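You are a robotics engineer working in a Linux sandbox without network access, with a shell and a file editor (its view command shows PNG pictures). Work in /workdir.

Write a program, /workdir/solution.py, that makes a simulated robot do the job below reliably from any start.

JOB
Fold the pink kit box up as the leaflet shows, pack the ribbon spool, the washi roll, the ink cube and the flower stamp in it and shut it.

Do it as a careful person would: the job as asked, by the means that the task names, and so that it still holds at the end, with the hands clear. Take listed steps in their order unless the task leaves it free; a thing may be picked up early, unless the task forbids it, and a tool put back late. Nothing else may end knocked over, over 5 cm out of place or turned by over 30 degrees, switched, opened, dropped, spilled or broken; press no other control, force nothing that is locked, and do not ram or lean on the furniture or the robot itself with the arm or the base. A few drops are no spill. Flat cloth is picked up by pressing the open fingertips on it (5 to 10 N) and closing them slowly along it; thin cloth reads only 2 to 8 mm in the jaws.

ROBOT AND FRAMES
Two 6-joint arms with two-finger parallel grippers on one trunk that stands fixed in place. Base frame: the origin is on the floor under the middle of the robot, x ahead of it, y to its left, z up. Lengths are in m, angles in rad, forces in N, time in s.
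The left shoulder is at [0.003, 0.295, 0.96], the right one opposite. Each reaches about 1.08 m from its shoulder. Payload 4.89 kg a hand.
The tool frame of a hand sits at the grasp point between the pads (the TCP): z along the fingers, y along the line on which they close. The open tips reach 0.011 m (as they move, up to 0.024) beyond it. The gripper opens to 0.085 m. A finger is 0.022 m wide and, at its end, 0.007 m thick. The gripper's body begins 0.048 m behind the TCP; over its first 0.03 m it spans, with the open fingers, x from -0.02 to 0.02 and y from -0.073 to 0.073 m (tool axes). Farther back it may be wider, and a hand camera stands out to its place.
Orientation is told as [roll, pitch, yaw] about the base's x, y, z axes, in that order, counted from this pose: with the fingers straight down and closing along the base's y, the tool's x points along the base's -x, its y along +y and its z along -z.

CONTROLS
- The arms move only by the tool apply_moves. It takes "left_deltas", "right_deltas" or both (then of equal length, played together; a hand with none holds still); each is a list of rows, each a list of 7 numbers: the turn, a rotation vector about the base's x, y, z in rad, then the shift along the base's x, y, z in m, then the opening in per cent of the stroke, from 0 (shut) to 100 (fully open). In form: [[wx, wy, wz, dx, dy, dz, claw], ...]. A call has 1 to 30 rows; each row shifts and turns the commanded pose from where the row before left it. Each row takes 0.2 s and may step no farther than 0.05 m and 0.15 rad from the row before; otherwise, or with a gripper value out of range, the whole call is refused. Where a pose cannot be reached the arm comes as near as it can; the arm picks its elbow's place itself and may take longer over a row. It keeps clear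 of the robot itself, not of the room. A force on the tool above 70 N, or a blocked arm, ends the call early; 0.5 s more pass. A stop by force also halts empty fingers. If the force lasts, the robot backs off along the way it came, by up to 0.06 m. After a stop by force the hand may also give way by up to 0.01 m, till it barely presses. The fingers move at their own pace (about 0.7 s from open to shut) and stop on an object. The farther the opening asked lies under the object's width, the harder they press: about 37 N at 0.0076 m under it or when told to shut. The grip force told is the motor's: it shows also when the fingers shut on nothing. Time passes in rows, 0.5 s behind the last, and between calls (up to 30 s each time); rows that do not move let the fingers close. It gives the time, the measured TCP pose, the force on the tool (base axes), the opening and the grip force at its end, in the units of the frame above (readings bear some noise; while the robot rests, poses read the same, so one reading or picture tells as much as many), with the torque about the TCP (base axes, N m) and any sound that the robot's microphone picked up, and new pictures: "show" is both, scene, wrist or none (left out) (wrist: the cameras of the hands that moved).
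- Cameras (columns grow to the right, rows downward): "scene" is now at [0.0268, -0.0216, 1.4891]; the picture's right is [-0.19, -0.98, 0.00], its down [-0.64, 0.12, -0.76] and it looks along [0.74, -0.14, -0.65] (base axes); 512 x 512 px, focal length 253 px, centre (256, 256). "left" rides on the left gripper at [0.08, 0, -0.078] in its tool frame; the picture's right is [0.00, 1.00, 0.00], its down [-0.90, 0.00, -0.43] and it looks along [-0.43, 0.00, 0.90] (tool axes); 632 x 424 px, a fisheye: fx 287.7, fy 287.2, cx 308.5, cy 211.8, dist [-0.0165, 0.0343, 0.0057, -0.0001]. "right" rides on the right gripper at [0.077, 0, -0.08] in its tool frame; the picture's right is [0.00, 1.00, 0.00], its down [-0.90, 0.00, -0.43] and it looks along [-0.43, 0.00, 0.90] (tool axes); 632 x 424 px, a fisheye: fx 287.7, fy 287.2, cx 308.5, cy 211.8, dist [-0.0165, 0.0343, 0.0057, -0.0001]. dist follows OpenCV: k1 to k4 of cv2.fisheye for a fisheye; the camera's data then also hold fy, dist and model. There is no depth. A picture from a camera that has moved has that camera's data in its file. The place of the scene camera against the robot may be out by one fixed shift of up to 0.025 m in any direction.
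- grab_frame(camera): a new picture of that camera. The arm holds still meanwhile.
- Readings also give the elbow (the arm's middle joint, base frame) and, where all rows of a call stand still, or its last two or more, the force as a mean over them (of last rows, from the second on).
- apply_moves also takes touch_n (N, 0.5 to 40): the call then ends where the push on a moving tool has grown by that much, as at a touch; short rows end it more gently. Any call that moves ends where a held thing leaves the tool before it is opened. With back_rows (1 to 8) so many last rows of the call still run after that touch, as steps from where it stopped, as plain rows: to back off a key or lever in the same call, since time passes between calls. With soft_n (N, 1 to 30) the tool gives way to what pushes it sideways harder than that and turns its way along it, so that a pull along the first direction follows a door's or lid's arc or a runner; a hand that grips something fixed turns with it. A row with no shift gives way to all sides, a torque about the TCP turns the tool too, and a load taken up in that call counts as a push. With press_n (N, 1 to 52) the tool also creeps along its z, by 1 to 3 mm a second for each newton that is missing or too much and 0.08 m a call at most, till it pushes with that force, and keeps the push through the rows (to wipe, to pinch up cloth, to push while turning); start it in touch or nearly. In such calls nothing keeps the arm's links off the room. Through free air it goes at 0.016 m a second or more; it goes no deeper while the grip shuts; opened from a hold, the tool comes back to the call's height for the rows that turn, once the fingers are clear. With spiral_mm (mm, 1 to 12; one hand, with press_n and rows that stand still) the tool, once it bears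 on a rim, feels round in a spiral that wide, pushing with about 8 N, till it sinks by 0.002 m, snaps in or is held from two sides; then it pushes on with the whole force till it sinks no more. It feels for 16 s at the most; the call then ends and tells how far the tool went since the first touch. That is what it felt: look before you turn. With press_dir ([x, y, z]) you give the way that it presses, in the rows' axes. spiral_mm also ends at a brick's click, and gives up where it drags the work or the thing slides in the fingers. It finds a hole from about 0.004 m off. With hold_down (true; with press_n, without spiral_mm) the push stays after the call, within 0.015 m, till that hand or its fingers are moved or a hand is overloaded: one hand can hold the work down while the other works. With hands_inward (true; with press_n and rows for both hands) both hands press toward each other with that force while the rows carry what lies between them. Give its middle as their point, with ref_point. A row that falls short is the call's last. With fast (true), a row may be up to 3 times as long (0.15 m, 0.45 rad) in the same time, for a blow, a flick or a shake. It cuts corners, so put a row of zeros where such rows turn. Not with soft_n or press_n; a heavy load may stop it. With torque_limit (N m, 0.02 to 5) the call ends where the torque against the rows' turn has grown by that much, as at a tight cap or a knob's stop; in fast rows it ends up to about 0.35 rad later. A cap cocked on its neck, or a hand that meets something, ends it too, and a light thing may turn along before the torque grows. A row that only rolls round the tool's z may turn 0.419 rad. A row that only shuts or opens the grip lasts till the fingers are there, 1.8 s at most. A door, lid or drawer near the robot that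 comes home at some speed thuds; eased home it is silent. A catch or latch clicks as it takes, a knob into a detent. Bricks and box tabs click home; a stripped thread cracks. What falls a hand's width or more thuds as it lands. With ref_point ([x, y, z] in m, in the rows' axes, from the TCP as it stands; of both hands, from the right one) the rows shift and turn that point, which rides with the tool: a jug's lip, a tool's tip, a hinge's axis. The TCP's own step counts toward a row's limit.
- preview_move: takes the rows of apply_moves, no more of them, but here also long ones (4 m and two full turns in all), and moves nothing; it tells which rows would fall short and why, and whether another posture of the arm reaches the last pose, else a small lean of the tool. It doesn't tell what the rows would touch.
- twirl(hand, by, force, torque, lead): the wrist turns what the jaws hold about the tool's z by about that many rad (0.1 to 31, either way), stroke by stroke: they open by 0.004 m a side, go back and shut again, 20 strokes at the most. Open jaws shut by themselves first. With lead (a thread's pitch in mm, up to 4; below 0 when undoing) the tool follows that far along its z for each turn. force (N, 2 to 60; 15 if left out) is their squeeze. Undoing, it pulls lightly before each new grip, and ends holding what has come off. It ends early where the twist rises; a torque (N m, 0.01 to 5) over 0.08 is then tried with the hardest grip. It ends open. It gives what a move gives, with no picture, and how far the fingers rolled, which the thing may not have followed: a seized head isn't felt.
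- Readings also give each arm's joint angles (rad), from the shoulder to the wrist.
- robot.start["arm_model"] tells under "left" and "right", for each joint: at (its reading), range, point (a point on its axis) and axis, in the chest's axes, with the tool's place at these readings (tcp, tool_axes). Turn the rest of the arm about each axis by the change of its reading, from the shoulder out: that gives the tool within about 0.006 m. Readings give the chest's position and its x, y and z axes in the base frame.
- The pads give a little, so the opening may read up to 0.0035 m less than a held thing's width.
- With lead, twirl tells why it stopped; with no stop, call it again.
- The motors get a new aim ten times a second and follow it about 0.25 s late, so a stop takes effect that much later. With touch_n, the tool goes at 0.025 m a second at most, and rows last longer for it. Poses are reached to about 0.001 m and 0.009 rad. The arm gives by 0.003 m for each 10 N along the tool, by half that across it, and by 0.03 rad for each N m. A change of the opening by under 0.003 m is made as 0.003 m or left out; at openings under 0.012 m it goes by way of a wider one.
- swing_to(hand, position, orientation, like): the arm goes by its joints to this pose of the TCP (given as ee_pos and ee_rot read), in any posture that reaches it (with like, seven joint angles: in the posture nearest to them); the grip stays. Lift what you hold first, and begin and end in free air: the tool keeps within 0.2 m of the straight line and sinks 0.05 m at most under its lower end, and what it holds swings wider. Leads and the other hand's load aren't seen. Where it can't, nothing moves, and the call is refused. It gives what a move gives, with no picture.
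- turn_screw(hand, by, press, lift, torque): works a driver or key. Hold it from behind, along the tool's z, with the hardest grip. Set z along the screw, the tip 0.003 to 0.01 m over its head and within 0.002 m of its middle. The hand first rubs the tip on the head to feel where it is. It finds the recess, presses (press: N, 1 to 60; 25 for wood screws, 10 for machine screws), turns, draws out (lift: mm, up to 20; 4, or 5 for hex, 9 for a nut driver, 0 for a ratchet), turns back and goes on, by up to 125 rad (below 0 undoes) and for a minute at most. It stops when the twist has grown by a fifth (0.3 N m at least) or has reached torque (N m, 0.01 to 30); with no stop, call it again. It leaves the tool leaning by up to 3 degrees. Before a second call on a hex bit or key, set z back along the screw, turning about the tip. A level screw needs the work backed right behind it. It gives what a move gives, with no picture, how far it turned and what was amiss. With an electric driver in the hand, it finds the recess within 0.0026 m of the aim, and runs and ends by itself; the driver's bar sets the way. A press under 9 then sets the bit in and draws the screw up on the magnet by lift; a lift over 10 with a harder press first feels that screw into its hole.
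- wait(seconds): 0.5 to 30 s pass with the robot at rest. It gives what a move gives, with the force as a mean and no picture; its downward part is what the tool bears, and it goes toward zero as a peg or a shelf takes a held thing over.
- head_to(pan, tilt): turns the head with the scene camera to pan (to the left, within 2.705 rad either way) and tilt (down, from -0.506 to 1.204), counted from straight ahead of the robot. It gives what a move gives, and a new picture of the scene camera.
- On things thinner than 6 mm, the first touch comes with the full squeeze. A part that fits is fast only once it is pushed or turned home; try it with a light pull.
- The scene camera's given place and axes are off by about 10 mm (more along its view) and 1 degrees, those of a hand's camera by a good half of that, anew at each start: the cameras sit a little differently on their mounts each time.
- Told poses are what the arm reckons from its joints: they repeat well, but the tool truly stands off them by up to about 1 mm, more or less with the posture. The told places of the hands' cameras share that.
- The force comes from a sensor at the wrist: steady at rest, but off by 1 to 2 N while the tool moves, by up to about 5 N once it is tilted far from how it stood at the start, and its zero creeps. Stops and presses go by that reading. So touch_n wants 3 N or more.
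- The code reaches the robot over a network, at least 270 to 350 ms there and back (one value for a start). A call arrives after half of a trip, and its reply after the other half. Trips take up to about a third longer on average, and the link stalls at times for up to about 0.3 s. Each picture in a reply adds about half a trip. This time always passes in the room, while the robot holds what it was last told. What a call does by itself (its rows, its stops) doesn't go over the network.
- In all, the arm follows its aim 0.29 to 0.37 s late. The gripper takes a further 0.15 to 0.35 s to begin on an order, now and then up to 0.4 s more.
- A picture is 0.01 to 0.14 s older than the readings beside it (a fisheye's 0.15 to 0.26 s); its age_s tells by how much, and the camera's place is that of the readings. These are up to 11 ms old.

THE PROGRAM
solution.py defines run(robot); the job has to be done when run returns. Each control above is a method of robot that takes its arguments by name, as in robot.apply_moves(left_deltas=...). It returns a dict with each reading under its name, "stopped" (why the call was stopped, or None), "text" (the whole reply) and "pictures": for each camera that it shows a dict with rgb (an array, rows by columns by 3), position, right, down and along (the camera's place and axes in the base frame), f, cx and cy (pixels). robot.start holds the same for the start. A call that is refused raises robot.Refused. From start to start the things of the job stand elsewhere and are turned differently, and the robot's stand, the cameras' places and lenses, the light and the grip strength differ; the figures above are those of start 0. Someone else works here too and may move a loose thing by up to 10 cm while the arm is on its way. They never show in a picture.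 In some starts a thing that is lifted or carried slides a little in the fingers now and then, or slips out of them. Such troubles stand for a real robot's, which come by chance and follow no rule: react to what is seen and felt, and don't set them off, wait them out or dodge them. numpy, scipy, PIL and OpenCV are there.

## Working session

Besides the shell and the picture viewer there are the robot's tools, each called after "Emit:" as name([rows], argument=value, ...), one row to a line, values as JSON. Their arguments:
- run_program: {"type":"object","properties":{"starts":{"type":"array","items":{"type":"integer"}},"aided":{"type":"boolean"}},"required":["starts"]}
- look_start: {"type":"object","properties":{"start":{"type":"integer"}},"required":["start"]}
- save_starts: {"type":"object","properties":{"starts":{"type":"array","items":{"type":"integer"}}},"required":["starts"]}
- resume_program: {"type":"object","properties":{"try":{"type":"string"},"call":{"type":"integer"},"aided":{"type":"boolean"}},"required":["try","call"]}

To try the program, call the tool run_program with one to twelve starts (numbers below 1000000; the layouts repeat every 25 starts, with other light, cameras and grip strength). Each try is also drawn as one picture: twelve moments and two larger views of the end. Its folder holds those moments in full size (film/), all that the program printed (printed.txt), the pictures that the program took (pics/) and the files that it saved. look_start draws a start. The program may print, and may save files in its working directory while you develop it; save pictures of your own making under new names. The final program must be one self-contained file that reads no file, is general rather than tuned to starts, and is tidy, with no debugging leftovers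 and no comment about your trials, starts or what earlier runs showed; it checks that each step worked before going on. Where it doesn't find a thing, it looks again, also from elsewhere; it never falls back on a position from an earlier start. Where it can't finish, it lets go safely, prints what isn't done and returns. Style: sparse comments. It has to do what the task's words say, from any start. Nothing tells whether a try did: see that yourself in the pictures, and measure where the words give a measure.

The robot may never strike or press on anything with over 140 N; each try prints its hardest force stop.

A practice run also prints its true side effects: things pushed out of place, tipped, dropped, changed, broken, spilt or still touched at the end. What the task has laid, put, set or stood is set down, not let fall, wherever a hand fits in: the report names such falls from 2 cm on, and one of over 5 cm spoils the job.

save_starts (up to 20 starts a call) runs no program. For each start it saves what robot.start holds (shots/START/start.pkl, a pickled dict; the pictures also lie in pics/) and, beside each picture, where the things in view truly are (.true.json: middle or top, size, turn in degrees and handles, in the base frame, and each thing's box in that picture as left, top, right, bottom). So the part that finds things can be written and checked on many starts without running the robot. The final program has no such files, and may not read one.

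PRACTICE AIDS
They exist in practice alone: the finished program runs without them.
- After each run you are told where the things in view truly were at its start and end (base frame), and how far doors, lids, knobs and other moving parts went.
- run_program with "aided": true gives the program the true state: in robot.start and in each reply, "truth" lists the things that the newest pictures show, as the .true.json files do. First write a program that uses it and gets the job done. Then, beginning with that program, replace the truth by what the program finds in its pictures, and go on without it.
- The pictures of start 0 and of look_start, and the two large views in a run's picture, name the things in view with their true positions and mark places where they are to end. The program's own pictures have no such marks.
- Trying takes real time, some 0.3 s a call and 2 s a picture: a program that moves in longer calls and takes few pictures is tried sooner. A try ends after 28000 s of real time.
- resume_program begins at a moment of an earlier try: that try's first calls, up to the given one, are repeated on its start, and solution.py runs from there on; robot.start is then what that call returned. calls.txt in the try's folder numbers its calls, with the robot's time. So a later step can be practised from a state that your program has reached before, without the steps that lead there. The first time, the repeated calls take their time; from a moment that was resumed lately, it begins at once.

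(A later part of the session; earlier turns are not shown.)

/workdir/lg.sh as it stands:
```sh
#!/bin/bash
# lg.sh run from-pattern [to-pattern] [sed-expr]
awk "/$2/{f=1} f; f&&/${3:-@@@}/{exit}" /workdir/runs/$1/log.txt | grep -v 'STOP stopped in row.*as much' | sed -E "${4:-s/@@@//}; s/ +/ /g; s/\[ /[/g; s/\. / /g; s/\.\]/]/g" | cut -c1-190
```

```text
truly, at the start (base frame, m): pink kit box middle [0.772, -0.118, 0.741], turned 23.0 degrees; ribbon spool middle [0.919, -0.426, 0.754], turned -173.0 degrees; pink kit box inside top [0.771, -0.116, 0.743], turned 23.0 degrees; washi roll middle [0.843, -0.433, 0.752], turned -173.0 degrees; ink cube middle [0.911, -0.34, 0.754], turned -178.0 degrees; flower stamp middle [0.838, -0.347, 0.754], turned -178.0 degrees; pink kit box left lid wing middle [0.614, 0.009, 0.741], turned to 0.0 degrees (shut 90.0, open 0.0); pink kit box lid flap middle [0.67, 0.118, 0.741], turned to 0.0 degrees (shut 90.0, open 0.0); pink kit box lid middle [0.702, 0.044, 0.741], turned to -0.0 degrees (shut 90.0, open 0.0); pink kit box left back ear middle [0.639, -0.077, 0.741], turned to 0.0 degrees (shut 90.0, open 0.0); pink kit box back wall middle [0.736, -0.034, 0.741], turned to -0.0 degrees (shut 90.0, open 0.0); pink kit box right lid wing middle [0.788, 0.084, 0.741], turned to 0.0 degrees (shut 90.0, open 0.0); pink kit box left side middle [0.675, -0.16, 0.741], turned to -0.0 degrees (shut 90.0, open 0.0); pink kit box left front ear middle [0.712, -0.244, 0.741], turned to -0.0 degrees (shut 90.0, open 0.0); pink kit box right back ear middle [0.833, 0.007, 0.741], turned to 0.0 degrees (shut 90.0, open 0.0)
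truly, at the end (base frame, m): pink kit box inside top [0.693, -0.001, 0.743], turned -13.0 degrees; pink kit box wall top middle [0.678, -0.065, 0.79], turned to 89.6 degrees (shut 90.0, open 0.0); pink kit box front wall middle [0.678, -0.068, 0.766], turned to 89.4 degrees (shut 90.0, open 0.0); pink kit box left lid wing middle [0.618, 0.018, 0.772], turned to 89.2 degrees (shut 90.0, open 0.0); pink kit box inner wall middle [0.679, -0.061, 0.766], turned to 89.6 degrees (shut 90.0, open 0.0); pink kit box left side middle [0.613, 0.015, 0.766], turned to 89.5 degrees (shut 90.0, open 0.0); pink kit box lid flap middle [0.68, -0.057, 0.771], turned to 87.3 degrees (shut 90.0, open 0.0); pink kit box back wall middle [0.708, 0.063, 0.766], turned to 87.3 degrees (shut 90.0, open 0.0); pink kit box lid middle [0.694, 0.004, 0.79], turned to 92.3 degrees (shut 90.0, open 0.0); pink kit box right lid wing middle [0.769, -0.016, 0.772], turned to 89.6 degrees (shut 90.0, open 0.0); pink kit box right side middle [0.772, -0.021, 0.766], turned to 89.5 degrees (shut 90.0, open 0.0)
truly, parts that move: pink kit box left lid wing turns from 90 (shut) to 0 (open) degrees: 0 at the start, 0 to 151.4 on the way, 89.2 at the end; pink kit box lid flap turns from 90 (shut) to 0 (open) degrees: 0 at the start, 0 to 126.8 on the way, 87.3 at the end; pink kit box lid turns from 90 (shut) to 0 (open) degrees: -0 at the start, -0.3 to 92.3 on the way, 92.3 at the end; pink kit box left back ear turns from 90 (shut) to 0 (open) degrees: 0 at the start, -9.4 to 147.5 on the way, 89.4 at the end; pink kit box back wall turns from 90 (shut) to 0 (open) degrees: -0 at the start, -5.2 to 90.5 on the way, 87.3 at the end; pink kit box right lid wing turns from 90 (shut) to 0 (open)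 degrees: 0 at the start, 0 to 152.1 on the way, 89.6 at the end; pink kit box left side turns from 90 (shut) to 0 (open) degrees: -0 at the start, -0 to 139.1 on the way, 89.5 at the end; pink kit box left front ear turns from 90 (shut) to 0 (open) degrees: -0 at the start, -9.4 to 149.8 on the way, 89.6 at the end

start 206: the program ran to its end; ended at 579 s after 209 calls; force stops 0; side effects: none; picture: runs/026_start206/film.png
truly, at the start (base frame, m): pink kit box middle [0.765, -0.106, 0.741], turned -47.0 degrees; ribbon spool middle [0.739, -0.364, 0.754], turned -72.0 degrees; pink kit box inside top [0.766, -0.105, 0.743], turned -47.0 degrees; washi roll middle [0.759, -0.437, 0.752], turned -72.0 degrees; ink cube middle [0.656, -0.387, 0.754], turned -77.0 degrees; flower stamp middle [0.676, -0.458, 0.754], turned -77.0 degrees; goods tray middle [0.708, -0.412, 0.746], turned -74.0 degrees; pink kit box left front ear middle [0.626, -0.092, 0.741], turned to -0.0 degrees (shut 90.0, open 0.0); pink kit box left side middle [0.693, -0.029, 0.741], turned to -0.0 degrees (shut 90.0, open 0.0); pink kit box left back ear middle [0.759, 0.033, 0.741], turned to 0.0 degrees (shut 90.0, open 0.0); pink kit box front wall middle [0.699, -0.168, 0.741], turned to -0.0 degrees (shut 90.0, open 0.0); pink kit box inner wall middle [0.659, -0.205, 0.741], turned to 0.0 degrees (shut 90.0, open 0.0); pink kit box wall top middle [0.679, -0.186, 0.741], turned to -0.0 degrees (shut 90.0, open 0.0); pink kit box right front ear middle [0.77, -0.246, 0.741], turned to -0.0 degrees (shut 90.0, open 0.0); pink kit box back wall middle [0.831, -0.044, 0.741], turned to -0.0 degrees (shut 90.0, open 0.0); pink kit box left lid wing middle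 [0.831, 0.086, 0.741], turned to 0.0 degrees (shut 90.0, open 0.0)
truly, at the end (base frame, m): pink kit box middle [0.766, -0.105, 0.741], turned -48.0 degrees; ribbon spool middle [0.739, -0.364, 0.754], turned -72.0 degrees; pink kit box inside top [0.767, -0.104, 0.743], turned -48.0 degrees; washi roll middle [0.759, -0.437, 0.752], turned -72.0 degrees; ink cube middle [0.656, -0.387, 0.754], turned -77.0 degrees; flower stamp middle [0.676, -0.458, 0.754], turned -77.0 degrees; goods tray middle [0.708, -0.412, 0.746], turned -74.0 degrees; pink kit box wall top middle [0.684, -0.178, 0.757], turned to 130.4 degrees (shut 90.0, open 0.0); pink kit box front wall middle [0.699, -0.165, 0.748], turned to 15.8 degrees (shut 90.0, open 0.0); pink kit box inner wall middle [0.703, -0.161, 0.751], turned to 51.1 degrees (shut 90.0, open 0.0); pink kit box right front ear middle [0.759, -0.191, 0.772], turned to 91.8 degrees (shut 90.0, open 0.0); pink kit box left front ear middle [0.679, -0.102, 0.772], turned to 91.1 degrees (shut 90.0, open 0.0); pink kit box right side middle [0.824, -0.17, 0.765], turned to 75.3 degrees (shut 90.0, open 0.0); pink kit box left side middle [0.707, -0.039, 0.765], turned to 75.1 degrees (shut 90.0, open 0.0); pink kit box left back ear middle [0.773, -0.016, 0.772], turned to 86.0 degrees (shut 90.0, open 0.0); pink kit box left lid wing middle [0.837, 0.085, 0.742], turned to 0.2 degrees (shut 90.0, open 0.0)
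truly, parts that move: pink kit box left front ear turns from 90 (shut) to 0 (open) degrees: -0 at the start, -13 to 150.5 on the way, 91.1 at the end; pink kit box left side turns from 90 (shut) to 0 (open) degrees: -0 at the start, -0 to 140.7 on the way, 75.1 at the end; pink kit box left back ear turns from 90 (shut) to 0 (open) degrees: 0 at the start, -12.9 to 146.9 on the way, 86 at the end; pink kit box front wall turns from 90 (shut) to 0 (open) degrees: -0 at the start, -1.2 to 88.8 on the way, 15.8 at the end; pink kit box inner wall turns from 90 (shut) to 0 (open) degrees: 0 at the start, -1.6 to 61.6 on the way, 51.1 at the end; pink kit box wall top turns from 90 (shut) to 0 (open) degrees: -0 at the start, -0.4 to 131.4 on the way, 130.4 at the end; pink kit box right front ear turns from 90 (shut) to 0 (open) degrees: -0 at the start, -10.9 to 152.4 on the way, 91.8 at the end; pink kit box back wall turns from 90 (shut) to 0 (open) degrees: -0 at the start, -5.4 to 0.3 on the way, 0.2 at the end
Stopped: it went wrong time and again. Not done: roll the front wall over and lock its tabs; fold a wing of the lid; fold a wing of the lid; fold the lid's flap; lift the lid off the table; raise the back wall; pack the goods; tuck the flap in and shut the lid.

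start 207: the program ran to its end; ended at 7 s after 6 calls; force stops 0; side effects: none; picture: runs/026_start207/film.png
truly, at the start (base frame, m): pink kit box middle [0.639, 0.4, 0.741], turned 23.0 degrees; ribbon spool middle [0.925, 0.182, 0.754], turned -136.0 degrees; pink kit box inside top [0.638, 0.402, 0.743], turned 23.0 degrees; washi roll middle [0.868, 0.131, 0.752], turned -136.0 degrees; ink cube middle [0.867, 0.246, 0.754], turned -141.0 degrees; flower stamp middle [0.812, 0.197, 0.754], turned -141.0 degrees; pink kit box left back ear middle [0.507, 0.443, 0.741], turned to 0.0 degrees (shut 90.0, open 0.0); pink kit box left lid wing middle [0.483, 0.53, 0.741], turned to 0.0 degrees (shut 90.0, open 0.0); pink kit box left side middle [0.541, 0.36, 0.741], turned to -0.0 degrees (shut 90.0, open 0.0); pink kit box back wall middle [0.604, 0.484, 0.741], turned to -0.0 degrees (shut 90.0, open 0.0); pink kit box lid middle [0.571, 0.563, 0.741], turned to -0.0 degrees (shut 90.0, open 0.0); pink kit box lid flap middle [0.54, 0.638, 0.741], turned to 0.0 degrees (shut 90.0, open 0.0); pink kit box left front ear middle [0.577, 0.275, 0.741], turned to -0.0 degrees (shut 90.0, open 0.0); pink kit box right back ear middle [0.702, 0.524, 0.741], turned to 0.0 degrees (shut 90.0, open 0.0); pink kit box right lid wing middle [0.658, 0.602, 0.741], turned to 0.0 degrees (shut 90.0, open 0.0); pink kit box front wall middle [0.674, 0.316, 0.741], turned to -0.0 degrees (shut 90.0, open 0.0)
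truly, at the end (base frame, m): pink kit box middle [0.639, 0.4, 0.741], turned 23.0 degrees; ribbon spool middle [0.925, 0.182, 0.754], turned -136.0 degrees; pink kit box inside top [0.638, 0.402, 0.743], turned 23.0 degrees; washi roll middle [0.868, 0.131, 0.752], turned -136.0 degrees; ink cube middle [0.867, 0.246, 0.754], turned -141.0 degrees; flower stamp middle [0.812, 0.197, 0.754], turned -141.0 degrees; pink kit box left lid wing middle [0.483, 0.53, 0.741], turned to 0.0 degrees (shut 90.0, open 0.0); pink kit box lid middle [0.571, 0.563, 0.741], turned to -0.0 degrees (shut 90.0, open 0.0); pink kit box left back ear middle [0.507, 0.443, 0.741], turned to 0.0 degrees (shut 90.0, open 0.0); pink kit box back wall middle [0.604, 0.484, 0.741], turned to -0.0 degrees (shut 90.0, open 0.0); pink kit box lid flap middle [0.54, 0.638, 0.741], turned to 0.0 degrees (shut 90.0, open 0.0); pink kit box right lid wing middle [0.658, 0.602, 0.741], turned to 0.0 degrees (shut 90.0, open 0.0); pink kit box left side middle [0.541, 0.36, 0.741], turned to -0.0 degrees (shut 90.0, open 0.0); pink kit box right back ear middle [0.702, 0.524, 0.741], turned to 0.0 degrees (shut 90.0, open 0.0); pink kit box right side middle [0.736, 0.441, 0.741], turned to -0.0 degrees (shut 90.0, open 0.0); pink kit box left front ear middle [0.577, 0.275, 0.741], turned to -0.0 degrees (shut 90.0, open 0.0)
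truly, parts that move: pink kit box left back ear turns from 90 (shut) to 0 (open) degrees: 0 at the start, 0 to 0 on the way, 0 at the end; pink kit box left lid wing turns from 90 (shut) to 0 (open) degrees: 0 at the start, 0 to 0 on the way, 0 at the end; pink kit box left side turns from 90 (shut) to 0 (open) degrees: -0 at the start, -0 to -0 on the way, -0 at the end; pink kit box back wall turns from 90 (shut) to 0 (open) degrees: -0 at the start, -0 to -0 on the way, -0 at the end; pink kit box lid turns from 90 (shut) to 0 (open) degrees: -0 at the start, -0 to -0 on the way, -0 at the end; pink kit box lid flap turns from 90 (shut) to 0 (open) degrees: 0 at the start, 0 to 0 on the way, 0 at the end; pink kit box left front ear turns from 90 (shut) to 0 (open) degrees: -0 at the start, -0 to -0 on the way, -0 at the end; pink kit box right back ear turns from 90 (shut) to 0 (open) degrees: 0 at the start, 0 to 0 on the way, 0 at the end
Stopped: no free way for the right hand. Not done: stand a side up; stand a side up; turn a front ear in; turn a front ear in; turn a back ear in; turn a back ear in; roll the front wall over and lock its tabs; fold a wing of the lid; fold a wing of the lid; fold the lid's flap; lift the lid off the table; raise the back wall; pack the goods; tuck the flap in and shut the lid.

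start 208: the program ran to its end; ended at 869 s after 318 calls; force stops 0; side effects: none; picture: runs/026_start208/film.png
truly, at the start (base frame, m): pink kit box middle [0.832, -0.053, 0.741], turned -168.0 degrees; ribbon spool middle [0.89, -0.495, 0.754], turned 177.0 degrees; pink kit box inside top [0.832, -0.055, 0.743], turned -168.0 degrees; washi roll middle [0.814, -0.487, 0.752], turned 177.0 degrees; ink cube middle [0.899, -0.409, 0.754], turned 171.0 degrees; flower stamp middle [0.826, -0.402, 0.754], turned 171.0 degrees; pink kit box right front ear middle [0.709, 0.015, 0.741], turned to -0.0 degrees (shut 90.0, open 0.0); pink kit box right side middle [0.728, -0.075, 0.741], turned to -0.0 degrees (shut 90.0, open 0.0); pink kit box inner wall middle [0.801, 0.089, 0.741], turned to 0.0 degrees (shut 90.0, open 0.0); pink kit box wall top middle [0.807, 0.062, 0.741], turned to -0.0 degrees (shut 90.0, open 0.0); pink kit box front wall middle [0.813, 0.036, 0.741], turned to -0.0 degrees (shut 90.0, open 0.0); pink kit box right back ear middle [0.748, -0.163, 0.741], turned to 0.0 degrees (shut 90.0, open 0.0)
truly, at the end (base frame, m): pink kit box middle [0.759, 0.042, 0.741], turned -180.0 degrees; ribbon spool middle [0.788, 0.067, 0.753], turned 176.0 degrees; washi roll middle [0.784, 0.015, 0.751], turned 177.0 degrees; flower stamp middle [0.731, 0.018, 0.753], turned 90.0 degrees; pink kit box wall top middle [0.759, 0.105, 0.79], turned to 89.6 degrees (shut 90.0, open 0.0); pink kit box right side middle [0.678, 0.041, 0.766], turned to 89.5 degrees (shut 90.0, open 0.0); pink kit box right lid wing middle [0.683, 0.037, 0.772], turned to 91.3 degrees (shut 90.0, open 0.0); pink kit box front wall middle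 [0.759, 0.109, 0.766], turned to 89.4 degrees (shut 90.0, open 0.0); pink kit box right back ear middle [0.705, -0.022, 0.766], turned to 89.4 degrees (shut 90.0, open 0.0); pink kit box lid flap middle [0.759, 0.097, 0.772], turned to 87.6 degrees (shut 90.0, open 0.0); pink kit box inner wall middle [0.759, 0.102, 0.766], turned to 89.5 degrees (shut 90.0, open 0.0); pink kit box back wall middle [0.76, -0.026, 0.766], turned to 87.3 degrees (shut 90.0, open 0.0); pink kit box lid middle [0.759, 0.035, 0.79], turned to 91.9 degrees (shut 90.0, open 0.0); muslin middle [0.899, 0.351, 0.76], its own corners [[0.811, 0.362, 0.746], [0.836, 0.332, 0.741], [0.978, 0.291, 0.742], [0.911, 0.428, 0.741]], 25% lying open
truly, parts that move: pink kit box right front ear turns from 90 (shut) to 0 (open) degrees: -0 at the start, -9.1 to 148.8 on the way, 89.6 at the end; pink kit box right side turns from 90 (shut) to 0 (open) degrees: -0 at the start, -0 to 138.9 on the way, 89.5 at the end; pink kit box inner wall turns from 90 (shut) to 0 (open) degrees: 0 at the start, 0 to 106.1 on the way, 89.5 at the end; pink kit box wall top turns from 90 (shut) to 0 (open) degrees: -0 at the start, -0.3 to 97.1 on the way, 89.6 at the end; pink kit box front wall turns from 90 (shut) to 0 (open) degrees: -0 at the start, -1.8 to 90.3 on the way, 89.4 at the end; pink kit box right back ear turns from 90 (shut) to 0 (open) degrees: 0 at the start, -9.1 to 147.1 on the way, 89.4 at the end; pink kit box right lid wing turns from 90 (shut) to 0 (open) degrees: 0 at the start, 0 to 154.7 on the way, 91.3 at the end; pink kit box lid turns from 90 (shut) to 0 (open) degrees: -0 at the start, -0.2 to 92.3 on the way, 91.9 at the end

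start 210: the program ran to its end; ended at 879 s after 328 calls; force stops 0; side effects: none; picture: runs/026_start210/film.png
truly, at the start (base frame, m): pink kit box middle [0.774, -0.039, 0.741], turned 6.0 degrees; ribbon spool middle [0.708, -0.409, 0.754], turned 121.0 degrees; pink kit box inside top [0.774, -0.038, 0.743], turned 6.0 degrees; washi roll middle [0.672, -0.342, 0.752], turned 121.0 degrees; ink cube middle [0.784, -0.368, 0.754], turned 116.0 degrees; flower stamp middle [0.749, -0.303, 0.754], turned 116.0 degrees; pink kit box left lid wing middle [0.662, 0.129, 0.741], turned to 0.0 degrees (shut 90.0, open 0.0); pink kit box left back ear middle [0.66, 0.04, 0.741], turned to 0.0 degrees (shut 90.0, open 0.0); pink kit box left side middle [0.669, -0.05, 0.741], turned to -0.0 degrees (shut 90.0, open 0.0); pink kit box lid middle [0.757, 0.136, 0.741], turned to -0.0 degrees (shut 90.0, open 0.0); pink kit box back wall middle [0.765, 0.051, 0.741], turned to -0.0 degrees (shut 90.0, open 0.0); pink kit box lid flap middle [0.749, 0.216, 0.741], turned to 0.0 degrees (shut 90.0, open 0.0); pink kit box left front ear middle [0.678, -0.142, 0.741], turned to -0.0 degrees (shut 90.0, open 0.0); goods tray middle [0.728, -0.355, 0.746], turned 118.0 degrees; pink kit box right lid wing middle [0.851, 0.148, 0.741], turned to 0.0 degrees (shut 90.0, open 0.0); pink kit box front wall middle [0.783, -0.13, 0.741], turned to -0.0 degrees (shut 90.0, open 0.0)
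truly, at the end (base frame, m): pink kit box inside top [0.689, -0.012, 0.743], turned -14.0 degrees; pink kit box wall top middle [0.674, -0.075, 0.79], turned to 88.9 degrees (shut 90.0, open 0.0); goods tray middle [0.728, -0.355, 0.746], turned 118.0 degrees; pink kit box front wall middle [0.673, -0.078, 0.766], turned to 89.4 degrees (shut 90.0, open 0.0); pink kit box lid flap middle [0.676, -0.067, 0.771], turned to 87.5 degrees (shut 90.0, open 0.0); pink kit box inner wall middle [0.675, -0.071, 0.766], turned to 90.2 degrees (shut 90.0, open 0.0); pink kit box left lid wing middle [0.615, 0.009, 0.772], turned to 89.4 degrees (shut 90.0, open 0.0); pink kit box left side middle [0.609, 0.006, 0.766], turned to 89.5 degrees (shut 90.0, open 0.0); pink kit box back wall middle [0.705, 0.052, 0.766], turned to 87.3 degrees (shut 90.0, open 0.0); pink kit box lid middle [0.69, -0.006, 0.79], turned to 92.0 degrees (shut 90.0, open 0.0); pink kit box right side middle [0.768, -0.033, 0.766], turned to 89.5 degrees (shut 90.0, open 0.0)
truly, parts that move: pink kit box left lid wing turns from 90 (shut) to 0 (open) degrees: 0 at the start, 0 to 151.4 on the way, 89.4 at the end; pink kit box left back ear turns from 90 (shut) to 0 (open) degrees: 0 at the start, -10.2 to 147.2 on the way, 89.4 at the end; pink kit box left side turns from 90 (shut) to 0 (open) degrees: -0 at the start, -0 to 139.4 on the way, 89.5 at the end; pink kit box lid turns from 90 (shut) to 0 (open) degrees: -0 at the start, -0.1 to 92.2 on the way, 92 at the end; pink kit box back wall turns from 90 (shut) to 0 (open) degrees: -0 at the start, -1.2 to 90.5 on the way, 87.3 at the end; pink kit box lid flap turns from 90 (shut) to 0 (open) degrees: 0 at the start, 0 to 130.2 on the way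, 87.5 at the end; pink kit box left front ear turns from 90 (shut) to 0 (open) degrees: -0 at the start, -10.2 to 150.9 on the way, 89.6 at the end; pink kit box right lid wing turns from 90 (shut) to 0 (open) degrees: 0 at the start, 0 to 148.5 on the way, 87.7 at the end

start 213: the program ran to its end; ended at 865 s after 312 calls; force stops 0; side effects: none; picture: runs/026_start213/film.png
truly, at the start (base frame, m): pink kit box middle [0.778, -0.013, 0.741], turned -136.0 degrees; ribbon spool middle [0.881, -0.339, 0.754], turned 15.0 degrees; pink kit box inside top [0.779, -0.014, 0.743], turned -136.0 degrees; washi roll middle [0.955, -0.323, 0.752], turned 15.0 degrees; ink cube middle [0.899, -0.423, 0.754], turned 10.0 degrees; flower stamp middle [0.972, -0.408, 0.754], turned 10.0 degrees; pink kit box inner wall middle [0.676, 0.091, 0.741], turned to 0.0 degrees (shut 90.0, open 0.0); pink kit box wall top middle [0.695, 0.071, 0.741], turned to -0.0 degrees (shut 90.0, open 0.0); pink kit box front wall middle [0.714, 0.052, 0.741], turned to -0.0 degrees (shut 90.0, open 0.0); pink kit box left front ear middle [0.788, 0.127, 0.741], turned to -0.0 degrees (shut 90.0, open 0.0); pink kit box right front ear middle [0.637, -0.021, 0.741], turned to -0.0 degrees (shut 90.0, open 0.0); pink kit box left side middle [0.853, 0.061, 0.741], turned to -0.0 degrees (shut 90.0, open 0.0); pink kit box right side middle [0.702, -0.087, 0.741], turned to -0.0 degrees (shut 90.0, open 0.0); pink kit box back wall middle [0.841, -0.078, 0.741], turned to -0.0 degrees (shut 90.0, open 0.0); pink kit box left back ear middle [0.916, -0.004, 0.741], turned to 0.0 degrees (shut 90.0, open 0.0); pink kit box right back ear middle [0.765, -0.151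, 0.741], turned to 0.0 degrees (shut 90.0, open 0.0)
truly, at the end (base frame, m): pink kit box middle [0.744, -0.006, 0.741], turned -168.0 degrees; ribbon spool middle [0.765, 0.022, 0.753], turned 27.0 degrees; washi roll middle [0.774, -0.027, 0.751], turned 27.0 degrees; flower stamp middle [0.721, -0.036, 0.753], turned 12.0 degrees; pink kit box right back ear middle [0.704, -0.079, 0.766], turned to 89.4 degrees (shut 90.0, open 0.0); pink kit box right lid wing middle [0.669, -0.026, 0.772], turned to 89.0 degrees (shut 90.0, open 0.0); pink kit box wall top middle [0.73, 0.056, 0.79], turned to 87.0 degrees (shut 90.0, open 0.0); pink kit box right side middle [0.664, -0.023, 0.766], turned to 89.5 degrees (shut 90.0, open 0.0); pink kit box front wall middle [0.73, 0.06, 0.766], turned to 89.4 degrees (shut 90.0, open 0.0); pink kit box inner wall middle [0.731, 0.053, 0.766], turned to 92.1 degrees (shut 90.0, open 0.0); pink kit box lid flap middle [0.732, 0.048, 0.771], turned to 87.4 degrees (shut 90.0, open 0.0); pink kit box back wall middle [0.758, -0.072, 0.766], turned to 87.3 degrees (shut 90.0, open 0.0); pink kit box lid middle [0.745, -0.013, 0.79], turned to 92.1 degrees (shut 90.0, open 0.0); pink kit box left back ear middle [0.811, -0.056, 0.766], turned to 89.4 degrees (shut 90.0, open 0.0)
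truly, parts that move: pink kit box inner wall turns from 90 (shut) to 0 (open) degrees: 0 at the start, 0 to 109.4 on the way, 92.1 at the end; pink kit box wall top turns from 90 (shut) to 0 (open) degrees: -0 at the start, -0.3 to 97.1 on the way, 87 at the end; pink kit box front wall turns from 90 (shut) to 0 (open) degrees: -0 at the start, -7.5 to 90.6 on the way, 89.4 at the end; pink kit box left front ear turns from 90 (shut) to 0 (open) degrees: -0 at the start, -7 to 151.6 on the way, 89.6 at the end; pink kit box right front ear turns from 90 (shut) to 0 (open) degrees: -0 at the start, -8.6 to 146.7 on the way, 89.6 at the end; pink kit box left side turns from 90 (shut) to 0 (open) degrees: -0 at the start, -0 to 137.9 on the way, 89.5 at the end; pink kit box right side turns from 90 (shut) to 0 (open) degrees: -0 at the start, -0 to 138.7 on the way, 89.5 at the end; pink kit box back wall turns from 90 (shut) to 0 (open) degrees: -0 at the start, -8.2 to 90.5 on the way, 87.3 at the end

start 215: the program ran to its end; ended at 625 s after 215 calls; force stops 2, the hardest at 78 N; side effects: none; picture: runs/026_start215/film.png
truly, at the start (base frame, m): pink kit box middle [0.816, -0.147, 0.741], turned 107.0 degrees; ribbon spool middle [0.863, -0.494, 0.754], turned -179.0 degrees; pink kit box inside top [0.815, -0.147, 0.743], turned 107.0 degrees; washi roll middle [0.787, -0.491, 0.752], turned -179.0 degrees; ink cube middle [0.866, -0.408, 0.754], turned 176.0 degrees; flower stamp middle [0.792, -0.405, 0.754], turned 176.0 degrees; pink kit box right lid wing middle [0.617, -0.107, 0.741], turned to 0.0 degrees (shut 90.0, open 0.0); pink kit box right back ear middle [0.7, -0.071, 0.741], turned to 0.0 degrees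 (shut 90.0, open 0.0); pink kit box lid middle [0.647, -0.197, 0.741], turned to -0.0 degrees (shut 90.0, open 0.0); pink kit box lid flap middle [0.57, -0.22, 0.741], turned to -0.0 degrees (shut 90.0, open 0.0); pink kit box back wall middle [0.729, -0.172, 0.741], turned to -0.0 degrees (shut 90.0, open 0.0); pink kit box right side middle [0.786, -0.045, 0.741], turned to -0.0 degrees (shut 90.0, open 0.0); pink kit box left lid wing middle [0.672, -0.289, 0.741], turned to 0.0 degrees (shut 90.0, open 0.0); pink kit box right front ear middle [0.875, -0.019, 0.741], turned to -0.0 degrees (shut 90.0, open 0.0); pink kit box left back ear middle [0.76, -0.273, 0.741], turned to 0.0 degrees (shut 90.0, open 0.0)
truly, at the end (base frame, m): pink kit box middle [0.697, 0.0, 0.741], turned -168.0 degrees; ribbon spool middle [0.863, -0.494, 0.754], turned -179.0 degrees; pink kit box inside top [0.697, -0.001, 0.743], turned -168.0 degrees; washi roll middle [0.787, -0.491, 0.752], turned -179.0 degrees; ink cube middle [0.866, -0.408, 0.754], turned 176.0 degrees; flower stamp middle [0.792, -0.405, 0.754], turned 176.0 degrees; pink kit box right lid wing middle [0.642, -0.195, 0.742], turned to 0.2 degrees (shut 90.0, open 0.0); pink kit box inner wall middle [0.678, 0.084, 0.807], turned to 6.5 degrees (shut 90.0, open 0.0); pink kit box wall top middle [0.676, 0.094, 0.782], turned to 56.3 degrees (shut 90.0, open 0.0); pink kit box right back ear middle [0.653, -0.074, 0.769], turned to 89.0 degrees (shut 90.0, open 0.0); pink kit box right front ear middle [0.628, 0.052, 0.77], turned to 86.2 degrees (shut 90.0, open 0.0); pink kit box front wall middle [0.679, 0.08, 0.76], turned to 50.4 degrees (shut 90.0, open 0.0); pink kit box lid flap middle [0.751,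 -0.251, 0.742], turned to 0.2 degrees (shut 90.0, open 0.0); pink kit box lid middle [0.734, -0.172, 0.742], turned to -0.1 degrees (shut 90.0, open 0.0); pink kit box right side middle [0.613, -0.018, 0.765], turned to 81.4 degrees (shut 90.0, open 0.0); pink kit box back wall middle [0.716, -0.088, 0.742], turned to 0.1 degrees (shut 90.0, open 0.0)
truly, parts that move: pink kit box right lid wing turns from 90 (shut) to 0 (open) degrees: 0 at the start, 0 to 0.3 on the way, 0.2 at the end; pink kit box right back ear turns from 90 (shut) to 0 (open) degrees: 0 at the start, -6.1 to 151.8 on the way, 89 at the end; pink kit box lid turns from 90 (shut) to 0 (open) degrees: -0 at the start, -0.2 to 1.1 on the way, -0.1 at the end; pink kit box lid flap turns from 90 (shut) to 0 (open) degrees: -0 at the start, -0 to 0.2 on the way, 0.2 at the end; pink kit box back wall turns from 90 (shut) to 0 (open) degrees: -0 at the start, -1.4 to 3.6 on the way, 0.1 at the end; pink kit box right side turns from 90 (shut) to 0 (open) degrees: -0 at the start, -0 to 137.5 on the way, 81.4 at the end; pink kit box left lid wing turns from 90 (shut) to 0 (open) degrees: 0 at the start, 0 to 0.5 on the way, 0.5 at the end; pink kit box right front ear turns from 90 (shut) to 0 (open) degrees: -0 at the start, -6.1 to 147 on the way, 86.2 at the end
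Stopped: it went wrong time and again. Not done: roll the front wall over and lock its tabs; fold a wing of the lid; fold a wing of the lid; fold the lid's flap; lift the lid off the table; raise the back wall; pack the goods; tuck the flap in and shut the lid.

start 217: the program ran to its end; ended at 952 s after 334 calls; force stops 0; side effects: none; picture: runs/026_start217/film.png
truly, at the start (base frame, m): pink kit box middle [0.838, -0.164, 0.741], turned 17.0 degrees; ribbon spool middle [0.753, -0.528, 0.754], turned 123.0 degrees; pink kit box inside top [0.837, -0.163, 0.743], turned 17.0 degrees; washi roll middle [0.715, -0.463, 0.752], turned 123.0 degrees; ink cube middle [0.828, -0.485, 0.754], turned 118.0 degrees; flower stamp middle [0.79, -0.421, 0.754], turned 118.0 degrees; pink kit box left lid wing middle [0.695, -0.02, 0.741], turned to 0.0 degrees (shut 90.0, open 0.0); pink kit box left back ear middle [0.711, -0.108, 0.741], turned to 0.0 degrees (shut 90.0, open 0.0); pink kit box lid flap middle [0.764, 0.082, 0.741], turned to 0.0 degrees (shut 90.0, open 0.0); pink kit box lid middle [0.787, 0.005, 0.741], turned to -0.0 degrees (shut 90.0, open 0.0); pink kit box back wall middle [0.812, -0.077, 0.741], turned to -0.0 degrees (shut 90.0, open 0.0); pink kit box left side middle [0.736, -0.194, 0.741], turned to -0.0 degrees (shut 90.0, open 0.0); pink kit box right lid wing middle [0.877, 0.035, 0.741], turned to 0.0 degrees (shut 90.0, open 0.0); goods tray middle [0.771, -0.474, 0.746], turned 120.0 degrees; pink kit box left front ear middle [0.763, -0.283, 0.741], turned to -0.0 degrees (shut 90.0, open 0.0); pink kit box right back ear middle [0.913, -0.048, 0.741], turned to 0.0 degrees (shut 90.0, open 0.0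)
truly, at the end (base frame, m): pink kit box inside top [0.69, -0.019, 0.743], turned -13.0 degrees; pink kit box wall top middle [0.675, -0.083, 0.79], turned to 89.1 degrees (shut 90.0, open 0.0); pink kit box front wall middle [0.674, -0.086, 0.766], turned to 89.4 degrees (shut 90.0, open 0.0); pink kit box inner wall middle [0.676, -0.079, 0.766], turned to 90.0 degrees (shut 90.0, open 0.0); pink kit box lid flap middle [0.677, -0.075, 0.771], turned to 87.4 degrees (shut 90.0, open 0.0); pink kit box left lid wing middle [0.616, 0.001, 0.772], turned to 89.6 degrees (shut 90.0, open 0.0); pink kit box left side middle [0.61, -0.002, 0.766], turned to 89.5 degrees (shut 90.0, open 0.0); pink kit box back wall middle [0.705, 0.045, 0.766], turned to 87.3 degrees (shut 90.0, open 0.0); pink kit box lid middle [0.691, -0.014, 0.79], turned to 92.2 degrees (shut 90.0, open 0.0); goods tray middle [0.771, -0.474, 0.746], turned 120.0 degrees; pink kit box right lid wing middle [0.766, -0.034, 0.772], turned to 90.0 degrees (shut 90.0, open 0.0); pink kit box right side middle [0.769, -0.04, 0.766], turned to 89.5 degrees (shut 90.0, open 0.0)
truly, parts that move: pink kit box left lid wing turns from 90 (shut) to 0 (open) degrees: 0 at the start, 0 to 151.6 on the way, 89.6 at the end; pink kit box left back ear turns from 90 (shut) to 0 (open) degrees: 0 at the start, -12.6 to 147.8 on the way, 89.4 at the end; pink kit box lid flap turns from 90 (shut) to 0 (open) degrees: 0 at the start, 0 to 127.4 on the way, 87.4 at the end; pink kit box lid turns from 90 (shut) to 0 (open) degrees: -0 at the start, -0.2 to 92.2 on the way, 92.2 at the end; pink kit box back wall turns from 90 (shut) to 0 (open) degrees: -0 at the start, -3.7 to 90.5 on the way, 87.3 at the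 end; pink kit box left side turns from 90 (shut) to 0 (open) degrees: -0 at the start, -0 to 140.6 on the way, 89.5 at the end; pink kit box right lid wing turns from 90 (shut) to 0 (open) degrees: 0 at the start, 0 to 152.6 on the way, 90 at the end; pink kit box left front ear turns from 90 (shut) to 0 (open) degrees: -0 at the start, -12.7 to 148.9 on the way, 89.6 at the end

start 223: the program ran to its end; ended at 820 s after 308 calls; force stops 0; side effects: none; picture: runs/026_start223/film.png
truly, at the start (base frame, m): pink kit box middle [0.84, -0.102, 0.741], turned 31.0 degrees; ribbon spool middle [0.777, -0.431, 0.754], turned -91.0 degrees; pink kit box inside top [0.839, -0.1, 0.743], turned 31.0 degrees; washi roll middle [0.772, -0.507, 0.752], turned -91.0 degrees; ink cube middle [0.691, -0.426, 0.754], turned -96.0 degrees; flower stamp middle [0.687, -0.5, 0.754], turned -96.0 degrees; pink kit box left lid wing middle [0.667, 0.003, 0.741], turned to 0.0 degrees (shut 90.0, open 0.0); pink kit box lid flap middle [0.708, 0.119, 0.741], turned to 0.0 degrees (shut 90.0, open 0.0); pink kit box left back ear middle [0.703, -0.079, 0.741], turned to 0.0 degrees (shut 90.0, open 0.0); pink kit box lid middle [0.749, 0.049, 0.741], turned to -0.0 degrees (shut 90.0, open 0.0); pink kit box back wall middle [0.793, -0.024, 0.741], turned to -0.0 degrees (shut 90.0, open 0.0); goods tray middle [0.732, -0.466, 0.746], turned -93.0 degrees; pink kit box left side middle [0.75, -0.156, 0.741], turned to -0.0 degrees (shut 90.0, open 0.0); pink kit box right lid wing middle [0.829, 0.1, 0.741], turned to 0.0 degrees (shut 90.0, open 0.0); pink kit box right back ear middle [0.884, 0.03, 0.741], turned to 0.0 degrees (shut 90.0, open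 0.0); pink kit box left front ear middle [0.797, -0.236, 0.741], turned to -0.0 degrees (shut 90.0, open 0.0)
truly, at the end (base frame, m): pink kit box middle [0.739, -0.014, 0.741], turned -14.0 degrees; pink kit box inside top [0.74, -0.012, 0.743], turned -14.0 degrees; pink kit box wall top middle [0.724, -0.076, 0.79], turned to 89.2 degrees (shut 90.0, open 0.0); goods tray middle [0.732, -0.467, 0.746], turned -93.0 degrees; pink kit box front wall middle [0.723, -0.079, 0.766], turned to 89.4 degrees (shut 90.0, open 0.0); pink kit box left lid wing middle [0.665, 0.008, 0.772], turned to 89.5 degrees (shut 90.0, open 0.0); pink kit box inner wall middle [0.725, -0.072, 0.766], turned to 90.0 degrees (shut 90.0, open 0.0); pink kit box lid flap middle [0.726, -0.067, 0.771], turned to 87.4 degrees (shut 90.0, open 0.0); pink kit box left side middle [0.66, 0.005, 0.766], turned to 89.5 degrees (shut 90.0, open 0.0); pink kit box back wall middle [0.755, 0.052, 0.766], turned to 87.3 degrees (shut 90.0, open 0.0); pink kit box lid middle [0.741, -0.007, 0.79], turned to 92.1 degrees (shut 90.0, open 0.0)
truly, parts that move: pink kit box left lid wing turns from 90 (shut) to 0 (open) degrees: 0 at the start, 0 to 153.2 on the way, 89.5 at the end; pink kit box lid flap turns from 90 (shut) to 0 (open) degrees: 0 at the start, 0 to 130.1 on the way, 87.4 at the end; pink kit box left back ear turns from 90 (shut) to 0 (open) degrees: 0 at the start, -11.6 to 146.3 on the way, 89.4 at the end; pink kit box lid turns from 90 (shut) to 0 (open) degrees: -0 at the start, -0.1 to 92.2 on the way, 92.1 at the end; pink kit box back wall turns from 90 (shut) to 0 (open) degrees: -0 at the start, -0.6 to 90.5 on the way, 87.3 at the end; pink kit box left side turns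 from 90 (shut) to 0 (open) degrees: -0 at the start, -0 to 140.1 on the way, 89.5 at the end; pink kit box right lid wing turns from 90 (shut) to 0 (open) degrees: 0 at the start, 0 to 151.4 on the way, 89.2 at the end; pink kit box right back ear turns from 90 (shut) to 0 (open) degrees: 0 at the start, -6.6 to 145 on the way, 89.4 at the end
```

```bash
cd /workdir; S='s/ fit .*\| true//; s/(Lbe|Rbe|Lw|Rw)=[0-9]+//g; s/np.float64//g; s/array//g; s/ z-?[0-9.]+ doubt/ d/; s/discord/dc/'; for n in 206 215; do echo "-- $n"; ./lg.sh 026_start$n "== .*roll the" "^END" "$S" | grep -vE "^ ?(File|raise|~|self|job|view|elif|Trace)|ROUTE|^CK" | head -30 | cut -c1-170; done
```

```text
-- 206
== t321 roll the front wall over and lock its tabs right 0.0032 ((0, 25, 2.8), ([2.09, 0.55, 0.7 ]))
 #112 confirm left [0.765 -0.105] -48.3 err[-1.1 -0.4] -0.3 d 0.8 apart 2.5 dc 0.00 n104
 #114 t346 l hold tcp[-4 30 28] e[0 0 0] F[4.2 -2 27.9] w0.0/24 | 
 #115 confirm left [0.764 -0.106] -48.2 err[-1.1 -1.5] -0.2 d 0.8 apart 3.6 dc 0.00 n81
 #117 t352 r touch 0.3 tcp[-0 -147 23] e[0 0 0] F[-0.8 -0.1 0.1] w59.7/0 | 
 #118 t354 r in tcp[0 -139 22] e[0.4 -2.5 -0.4] F[1 -7.9 2.9] w61.6/4 | 
 #119 t356 r in tcp[0 -139 21] e[0.3 -2.7 -0.6] F[-1.1 -9.8 2.4] w61.6/5 | 
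 #121 t365 r arc tcp[0 -82 99] e[0.3 0.6 -0.5] F[-0.3 -0.3 -0.2] w60.1/0 | 
 #124 t370 r raised tcp[1 -133 116] e[0.5 0.5 -0.6] F[-0.6 0.1 -0.3] w60.1/0 | in=-2 Lfe=88 Ls=83 Rfe=90 Rs=82 top=6 box [-1 -1 2] 0 t0
 #128 t383 r down tcp[-0 -53 28] e[-0.4 0.7 -0.3] F[-0.7 0.5 -0.1] w32.0/0 | 
 #133 t390 r pinch tcp[-0 -63 28] e[-0.1 0.4 -0.6] F[-0.5 0.5 -0.1] w0.0/23 | in=-2 Lfe=88 Ls=83 Rfe=90 Rs=82 top=6 box [-1 -1 2] 0 t0
 #135 t398 r pressed tcp[-0 -63 58] e[-0.3 0.7 -1.3] F[-0.4 -0.2 -0.2] w0.0/23 | 
 #138 locate right [0.766 -0.105] -48.4 err[0.6 0.1] -0.4 d 0.7 dc 0.01 [717 6 30 250 436] n167 Lfe=88 Ls=83 Rfe=90 Rs=82 top=6
== t402 roll the front wall over and lock its tabs right 0.0082 ((0, 25, 2.8), ([2.09, 0.55, 0.7 ]))
 #140 t413 r touch 0.1 tcp[0 -148 22] e[0 0 0] F[-0.6 0.2 0.9] w60.1/0 | 
 #141 t415 r in tcp[0 -138 22] e[0.3 -1.2 0.1] F[-1 -4.1 3 ] w60.8/2 | 
 #142 t416 r in tcp[0 -137 22] e[0.3 -2.6 0 ] F[-0.6 -9.7 3.3] w62.0/6 | 
 #144 t426 r arc tcp[0 -82 99] e[0.4 -1 -0.6] F[0.3 -3 0.5] w60.8/2 | 
 #147 t431 r raised tcp[1 -133 116] e[0.6 0.3 -0.9] F[-0.4 0.3 -0.4] w60.1/0 | fr=36 in=1 Lfe=88 Ls=83 Rfe=90 Rs=82 top=17 box [-1 1 2] 0 t0
 #151 t445 r down tcp[0 -51 37] e[0.2 2.8 8.7] F[-2.9 2.3 18.4] w43.7/17 | 
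 #156 t451 r pinch tcp[0 -54 37] e[0.2 8.9 8.2] F[-0 22.7 12.7] w43.3/18 | fr=89 in=62 Lfe=90 Ls=91 Rfe=90 Rs=91 top=97 box [-1 -2 2] 0 t0
 #157 STOP stopped in row 7 (right hand): the held thing left the tool; the commanded pose is now the measured one
 #159 t460 r pressed tcp[-0 -63 75] e[-0 0.8 15.7] F[-5.2 -3.8 32.7] w0.0/19 | 
 #162 locate right [0.764 -0.106] -48.6 err[-1.1 0.8] -0.6 d 1.0 dc 0.01 [423 256 278 158 56] n153 fr=50 in=35 Lfe=88 Ls=83 Rfe=90 Rs=83 top=57
== t464 roll the front wall over and lock its tabs right 0.0082 ((0, 25, 2.8), ([2.09, 0.55, 0.7 ]))
 #166 t479 r down tcp[1 -54 34] e[1.4 -0.3 6 ] F[-1.4 -6.4 14.2] w42.5/6 | 
 #171 t486 r pinch tcp[1 -62 33] e[1.2 1.5 4.6] F[0.1 0.2 10 ] w41.3/4 | fr=47 in=43 Lfe=101 Ls=88 Rfe=109 Rs=86 top=78 box [0 1 2] 1 t0
 #172 STOP stopped in row 9 (right hand): the held thing left the tool; the commanded pose is now the measured one
 #174 t493 r pressed tcp[-0 -63 60] e[-0.1 0.4 0.4] F[0.5 0.5 2.6] w0.0/24 | 
 #177 locate right [0.766 -0.104] -48.5 err[0.2 1.6] -0.5 d 1.0 dc 0.04 [497 179 221 3 226] n112 fr=32 in=35 Lfe=89 Ls=83 Rfe=90 Rs=83 top=56
-- 215
== t402 roll the front wall over and lock its tabs left 0.0032 ((0, 25, 2.8), ([2.09, 0.55, 0.7 ]))
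 #132 confirm right [0.693 0.002] -167.8 err[-0.4 1.2] 0.2 d 0.8 apart 2.0 dc 0.00 n102
 #134 t415 r hold tcp[-1 31 27] e[0 0 0] F[3 -4.6 29.7] w0.0/33 | 
 #135 confirm right [0.693 0.002] -167.7 err[-1.1 0.8] 0.3 d 0.8 apart 2.5 dc 0.00 n84
 #137 t424 l touch -0.3 tcp[0 -147 22] e[0 0 0] F[-1 0.2 1.8] w60.0/0 | 
 #138 t426 l in tcp[-0 -138 22] e[-0.2 -1.6 0.4] F[-0.8 -5.1 1.6] w60.5/3 | 
 #139 t427 l in tcp[-0 -138 22] e[-0.1 -3.1 0.3] F[-1.9 -7.7 2.1] w60.7/4 | 
 #140 t428 l in tcp[-0 -138 22] e[-0.2 -3.7 0.1] F[0.7 -9 2.5] w61.2/5 | 
 #142 t438 l arc tcp[0 -81 99] e[0.1 -0.1 -0.4] F[0.2 -0.9 -0.5] w60.0/0 | 
 #145 t443 l raised tcp[-0 -133 116] e[-0.2 0.5 -0.4] F[-0.1 0.2 -0.2] w60.0/0 | in=-2 Lfe=87 Ls=81 Rfe=86 Rs=80 top=5 box [-2 2 1] -0 t0
 #149 t456 l down tcp[-1 -54 28] e[-1.3 0.5 -0.4] F[0.2 -0.1 0.2] w31.9/0 | 
 #154 t462 l pinch tcp[-1 -63 28] e[-0.9 0.5 -0.5] F[-0.3 0.6 0.1] w0.0/33 | in=-2 Lfe=87 Ls=81 Rfe=86 Rs=80 top=5 box [-2 1 1] -0 t0
 #156 t470 l pressed tcp[-1 -63 58] e[-0.9 0.6 -0.8] F[-0.2 -0.1 0.3] w0.0/33 | 
 #159 locate left [0.693 0.002] -167.5 err[0.3 0 ] 0.5 d 0.7 dc 0.00 [744 1 26 243 430] n181 Lfe=87 Ls=81 Rfe=86 Rs=80 top=5
== t474 roll the front wall over and lock its tabs left 0.0082 ((0, 25, 2.8), ([2.09, 0.55, 0.7 ]))
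 #161 t485 l touch 0.1 tcp[1 -146 22] e[0 0 0] F[-0.3 -0 0.3] w60.5/0 | 
 #162 t487 l in tcp[-0 -138 22] e[-0.3 -1.2 0 ] F[-0.2 -1.6 1.6] w60.7/1 | 
 #163 t488 l in tcp[-0 -136 22] e[-0.3 -3.4 -0.2] F[0.4 -11.6 0.4] w61.9/6 | 
 #165 t498 l arc tcp[-0 -81 99] e[-0.1 -0.9 -0.3] F[-0.8 -2.5 1.3] w61.2/2 | 
 #168 t503 l raised tcp[-0 -133 116] e[-0.1 0 -0.7] F[-0.2 -0.5 -0.8] w60.5/0 | fr=36 in=1 Lfe=87 Ls=81 Rfe=86 Rs=80 top=17 box [-0 1 1] -1 t0
 #172 t516 l down tcp[-2 -57 33] e[-1.9 -3.1 5.1] F[-0.7 -10.7 13.4] w36.7/13 | 
 #177 t523 l pinch tcp[-2 -59 34] e[-1.7 4.7 5.1] F[-1.8 10.3 10.6] w36.0/14 | fr=88 in=16 Lfe=90 Ls=90 Rfe=90 Rs=90 top=97 box [-0 1 1] -1 t0
 #178 STOP stopped in row 7 (left hand): the held thing left the tool; the commanded pose is now the measured one
 #179 STOP stopped in row 2 (left hand): the held thing left the tool; the commanded pose is now the measured one
 #181 t531 l pressed tcp[0 -63 62] e[0.1 0.2 3 ] F[3.7 -0.4 8.1] w37.9/5 | 
 #184 locate left [0.693 0.001] -167.5 err[0.1 -0.4] 0.5 d 1.1 dc 0.02 [242 283 286 201 4] n164 fr=50 in=7 Lfe=87 Ls=82 Rfe=86 Rs=81 top=56
== t535 roll the front wall over and lock its tabs left 0.0082 ((0, 25, 2.8), ([2.09, 0.55, 0.7 ]))
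 #188 STOP stopped in row 21 (left hand): the force on the tool passed its limit at 78 N (the readings are from after the stop); th
SETBACK stopped in row 21 (left hand): the force on the tool passed its limit at 78 N (the readings are from after the stop); the commanded pose is now the measured one
 #193 locate left [0.694 0.001] -167.5 err[0.7 -0.5] 0.5 d 0.8 dc 0.01 [255 281 286 204 4] n225 fr=50 in=6 Lfe=87 Ls=82 Rfe=86 Rs=81 top=56
```

```bash
cd /workdir && for n in 201 202 203 205 208 210 213 217 223; do echo "-- $n"; grep -E "SETBACK|STOP|not seen|^haul|END" runs/026_start$n/log.txt | grep -v "as much" | cut -c1-130 | uniq -c | head -14; done; cat runs/026_start207/log.txt | head -30
```

```text
-- 201
      1 haul 709 goals 1 trials 8 of 8 ('left', array([0.672, 0.001, 0.74 ]), -25, 57)
      1    #244 STOP stopped in row 14 (right hand): the held thing left the tool; the commanded pose is now the measured one
      1 SETBACK stopped in row 14 (right hand): the held thing left the tool; the commanded pose is now the measured one
      2    not seen ribbon spool 0.0
      1 END t938 calls 344 cpu 65 left 0 | bk=87 fr=89 in=90 Lbe=89 Lfe=90 Lw=90 Ls=90 lid=92 flap=87 Rbe=90 Rfe=90 Rw=92 Rs=90 top=89
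-- 202
      1 haul 717 goals 1 trials 13 of 13 ('left', array([ 0.744, -0.012,  0.74 ]), -12, -38)
      1    #108 STOP stopped in row 8 (left hand): the held thing left the tool; the commanded pose is now the measured one
      1 END t861 calls 305 cpu 60 left 0 | bk=87 fr=89 in=88 Lbe=89 Lfe=90 Lw=90 Ls=90 lid=92 flap=87 Rbe=90 Rfe=90 Rw=88 Rs=89 top=91
-- 203
      1 haul 630 goals 1 trials 13 of 13 ('left', array([ 0.743, -0.011,  0.74 ]), -12, -39)
      1    #133 STOP stopped in row 3 (right hand): the held thing left the tool; the commanded pose is now the measured one
      1    #135 STOP stopped in row 3 (right hand): the held thing left the tool; the commanded pose is now the measured one
      1 SETBACK the washi roll did not stay in the fingers
      1 END t869 calls 319 cpu 59 left 0 | bk=87 fr=89 in=88 Lbe=89 Lfe=90 Lw=90 Ls=90 lid=93 flap=87 Rbe=89 Rfe=90 Rw=90 Rs=90 top=91
-- 205
      1 haul 653 goals 1 trials 8 of 8 ('left', array([0.694, 0.004, 0.74 ]), -12, -35)
      1 END t812 calls 302 cpu 60 left 0 | bk=87 fr=89 in=90 Lbe=89 Lfe=90 Lw=89 Ls=90 lid=92 flap=87 Rbe=89 Rfe=90 Rw=90 Rs=90 top=90
-- 208
      1 haul 220 goals 2 trials 13 of 13 ('left', array([0.761, 0.035, 0.74 ]), 180, -11)
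      1    #133 STOP stopped in row 3 (left hand): the held thing left the tool; the commanded pose is now the measured one
      1    #135 STOP stopped in row 3 (left hand): the held thing left the tool; the commanded pose is now the measured one
      1 END t869 calls 318 cpu 63 left 0 | bk=87 fr=89 in=90 Lbe=90 Lfe=90 Lw=90 Ls=90 lid=92 flap=88 Rbe=89 Rfe=90 Rw=91 Rs=90 top=90
-- 210
      1 haul 360 goals 1 trials 13 of 13 ('left', array([ 0.695, -0.006,  0.74 ]), -12, -19)
      2 SETBACK the box has been moved
      1 SETBACK the washi roll did not stay in the fingers
      1 END t878 calls 328 cpu 67 left 0 | bk=87 fr=89 in=90 Lbe=89 Lfe=90 Lw=89 Ls=90 lid=92 flap=88 Rbe=89 Rfe=90 Rw=88 Rs=90 top=89
-- 213
      1    #75 STOP stopped in row 6 (left hand): the held thing left the tool; the commanded pose is now the measured one
      1 haul 755 goals 2 trials 9 of 9 ('left', array([ 0.742, -0.013,  0.74 ]), -168, -32)
      1    #136 STOP stopped in row 3 (left hand): the held thing left the tool; the commanded pose is now the measured one
      1 END t864 calls 312 cpu 59 left 0 | bk=87 fr=89 in=92 Lbe=89 Lfe=90 Lw=89 Ls=89 lid=92 flap=87 Rbe=89 Rfe=90 Rw=89 Rs=90 top=87
-- 217
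      1 SETBACK the box has been moved
      1 haul 592 goals 1 trials 13 of 13 ('left', array([ 0.694, -0.011,  0.74 ]), -12, -30)
      1 SETBACK the box has been moved
      1    #100 STOP stopped in row 7 (right hand): the held thing left the tool; the commanded pose is now the measured one
      1    #144 STOP stopped in row 3 (right hand): the held thing left the tool; the commanded pose is now the measured one
      1 SETBACK the box has been moved
      1 END t952 calls 334 cpu 68 left 0 | bk=87 fr=89 in=90 Lbe=89 Lfe=90 Lw=90 Ls=90 lid=92 flap=87 Rbe=89 Rfe=90 Rw=90 Rs=90 top=89
-- 223
      1 haul 702 goals 1 trials 13 of 13 ('left', array([ 0.744, -0.009,  0.74 ]), -12, -44)
      1    #133 STOP stopped in row 3 (right hand): the held thing left the tool; the commanded pose is now the measured one
      1 END t819 calls 308 cpu 58 left 0 | bk=87 fr=89 in=90 Lbe=89 Lfe=90 Lw=90 Ls=90 lid=92 flap=87 Rbe=90 Rfe=90 Rw=89 Rs=89 top=89
SETBACK survey no free way for the right hand
SETBACK survey no free way for the right hand
SETBACK survey no free way for the right hand
Traceback (most recent call last):
  File "solution.py", line 1667, in run
    job.survey()
    ~~~~~~~~~~^^
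  File "solution.py", line 1371, in survey
    self.travel(hand, pose)
    ~~~~~~~~~~~^^^^^^^^^^^^
  File "solution.py", line 1284, in travel
    raise Setback(f"no free way for the {hand} hand")
<run_path>.Setback: no free way for the right hand

END t5 calls 6 cpu 2 left 14 | 
```

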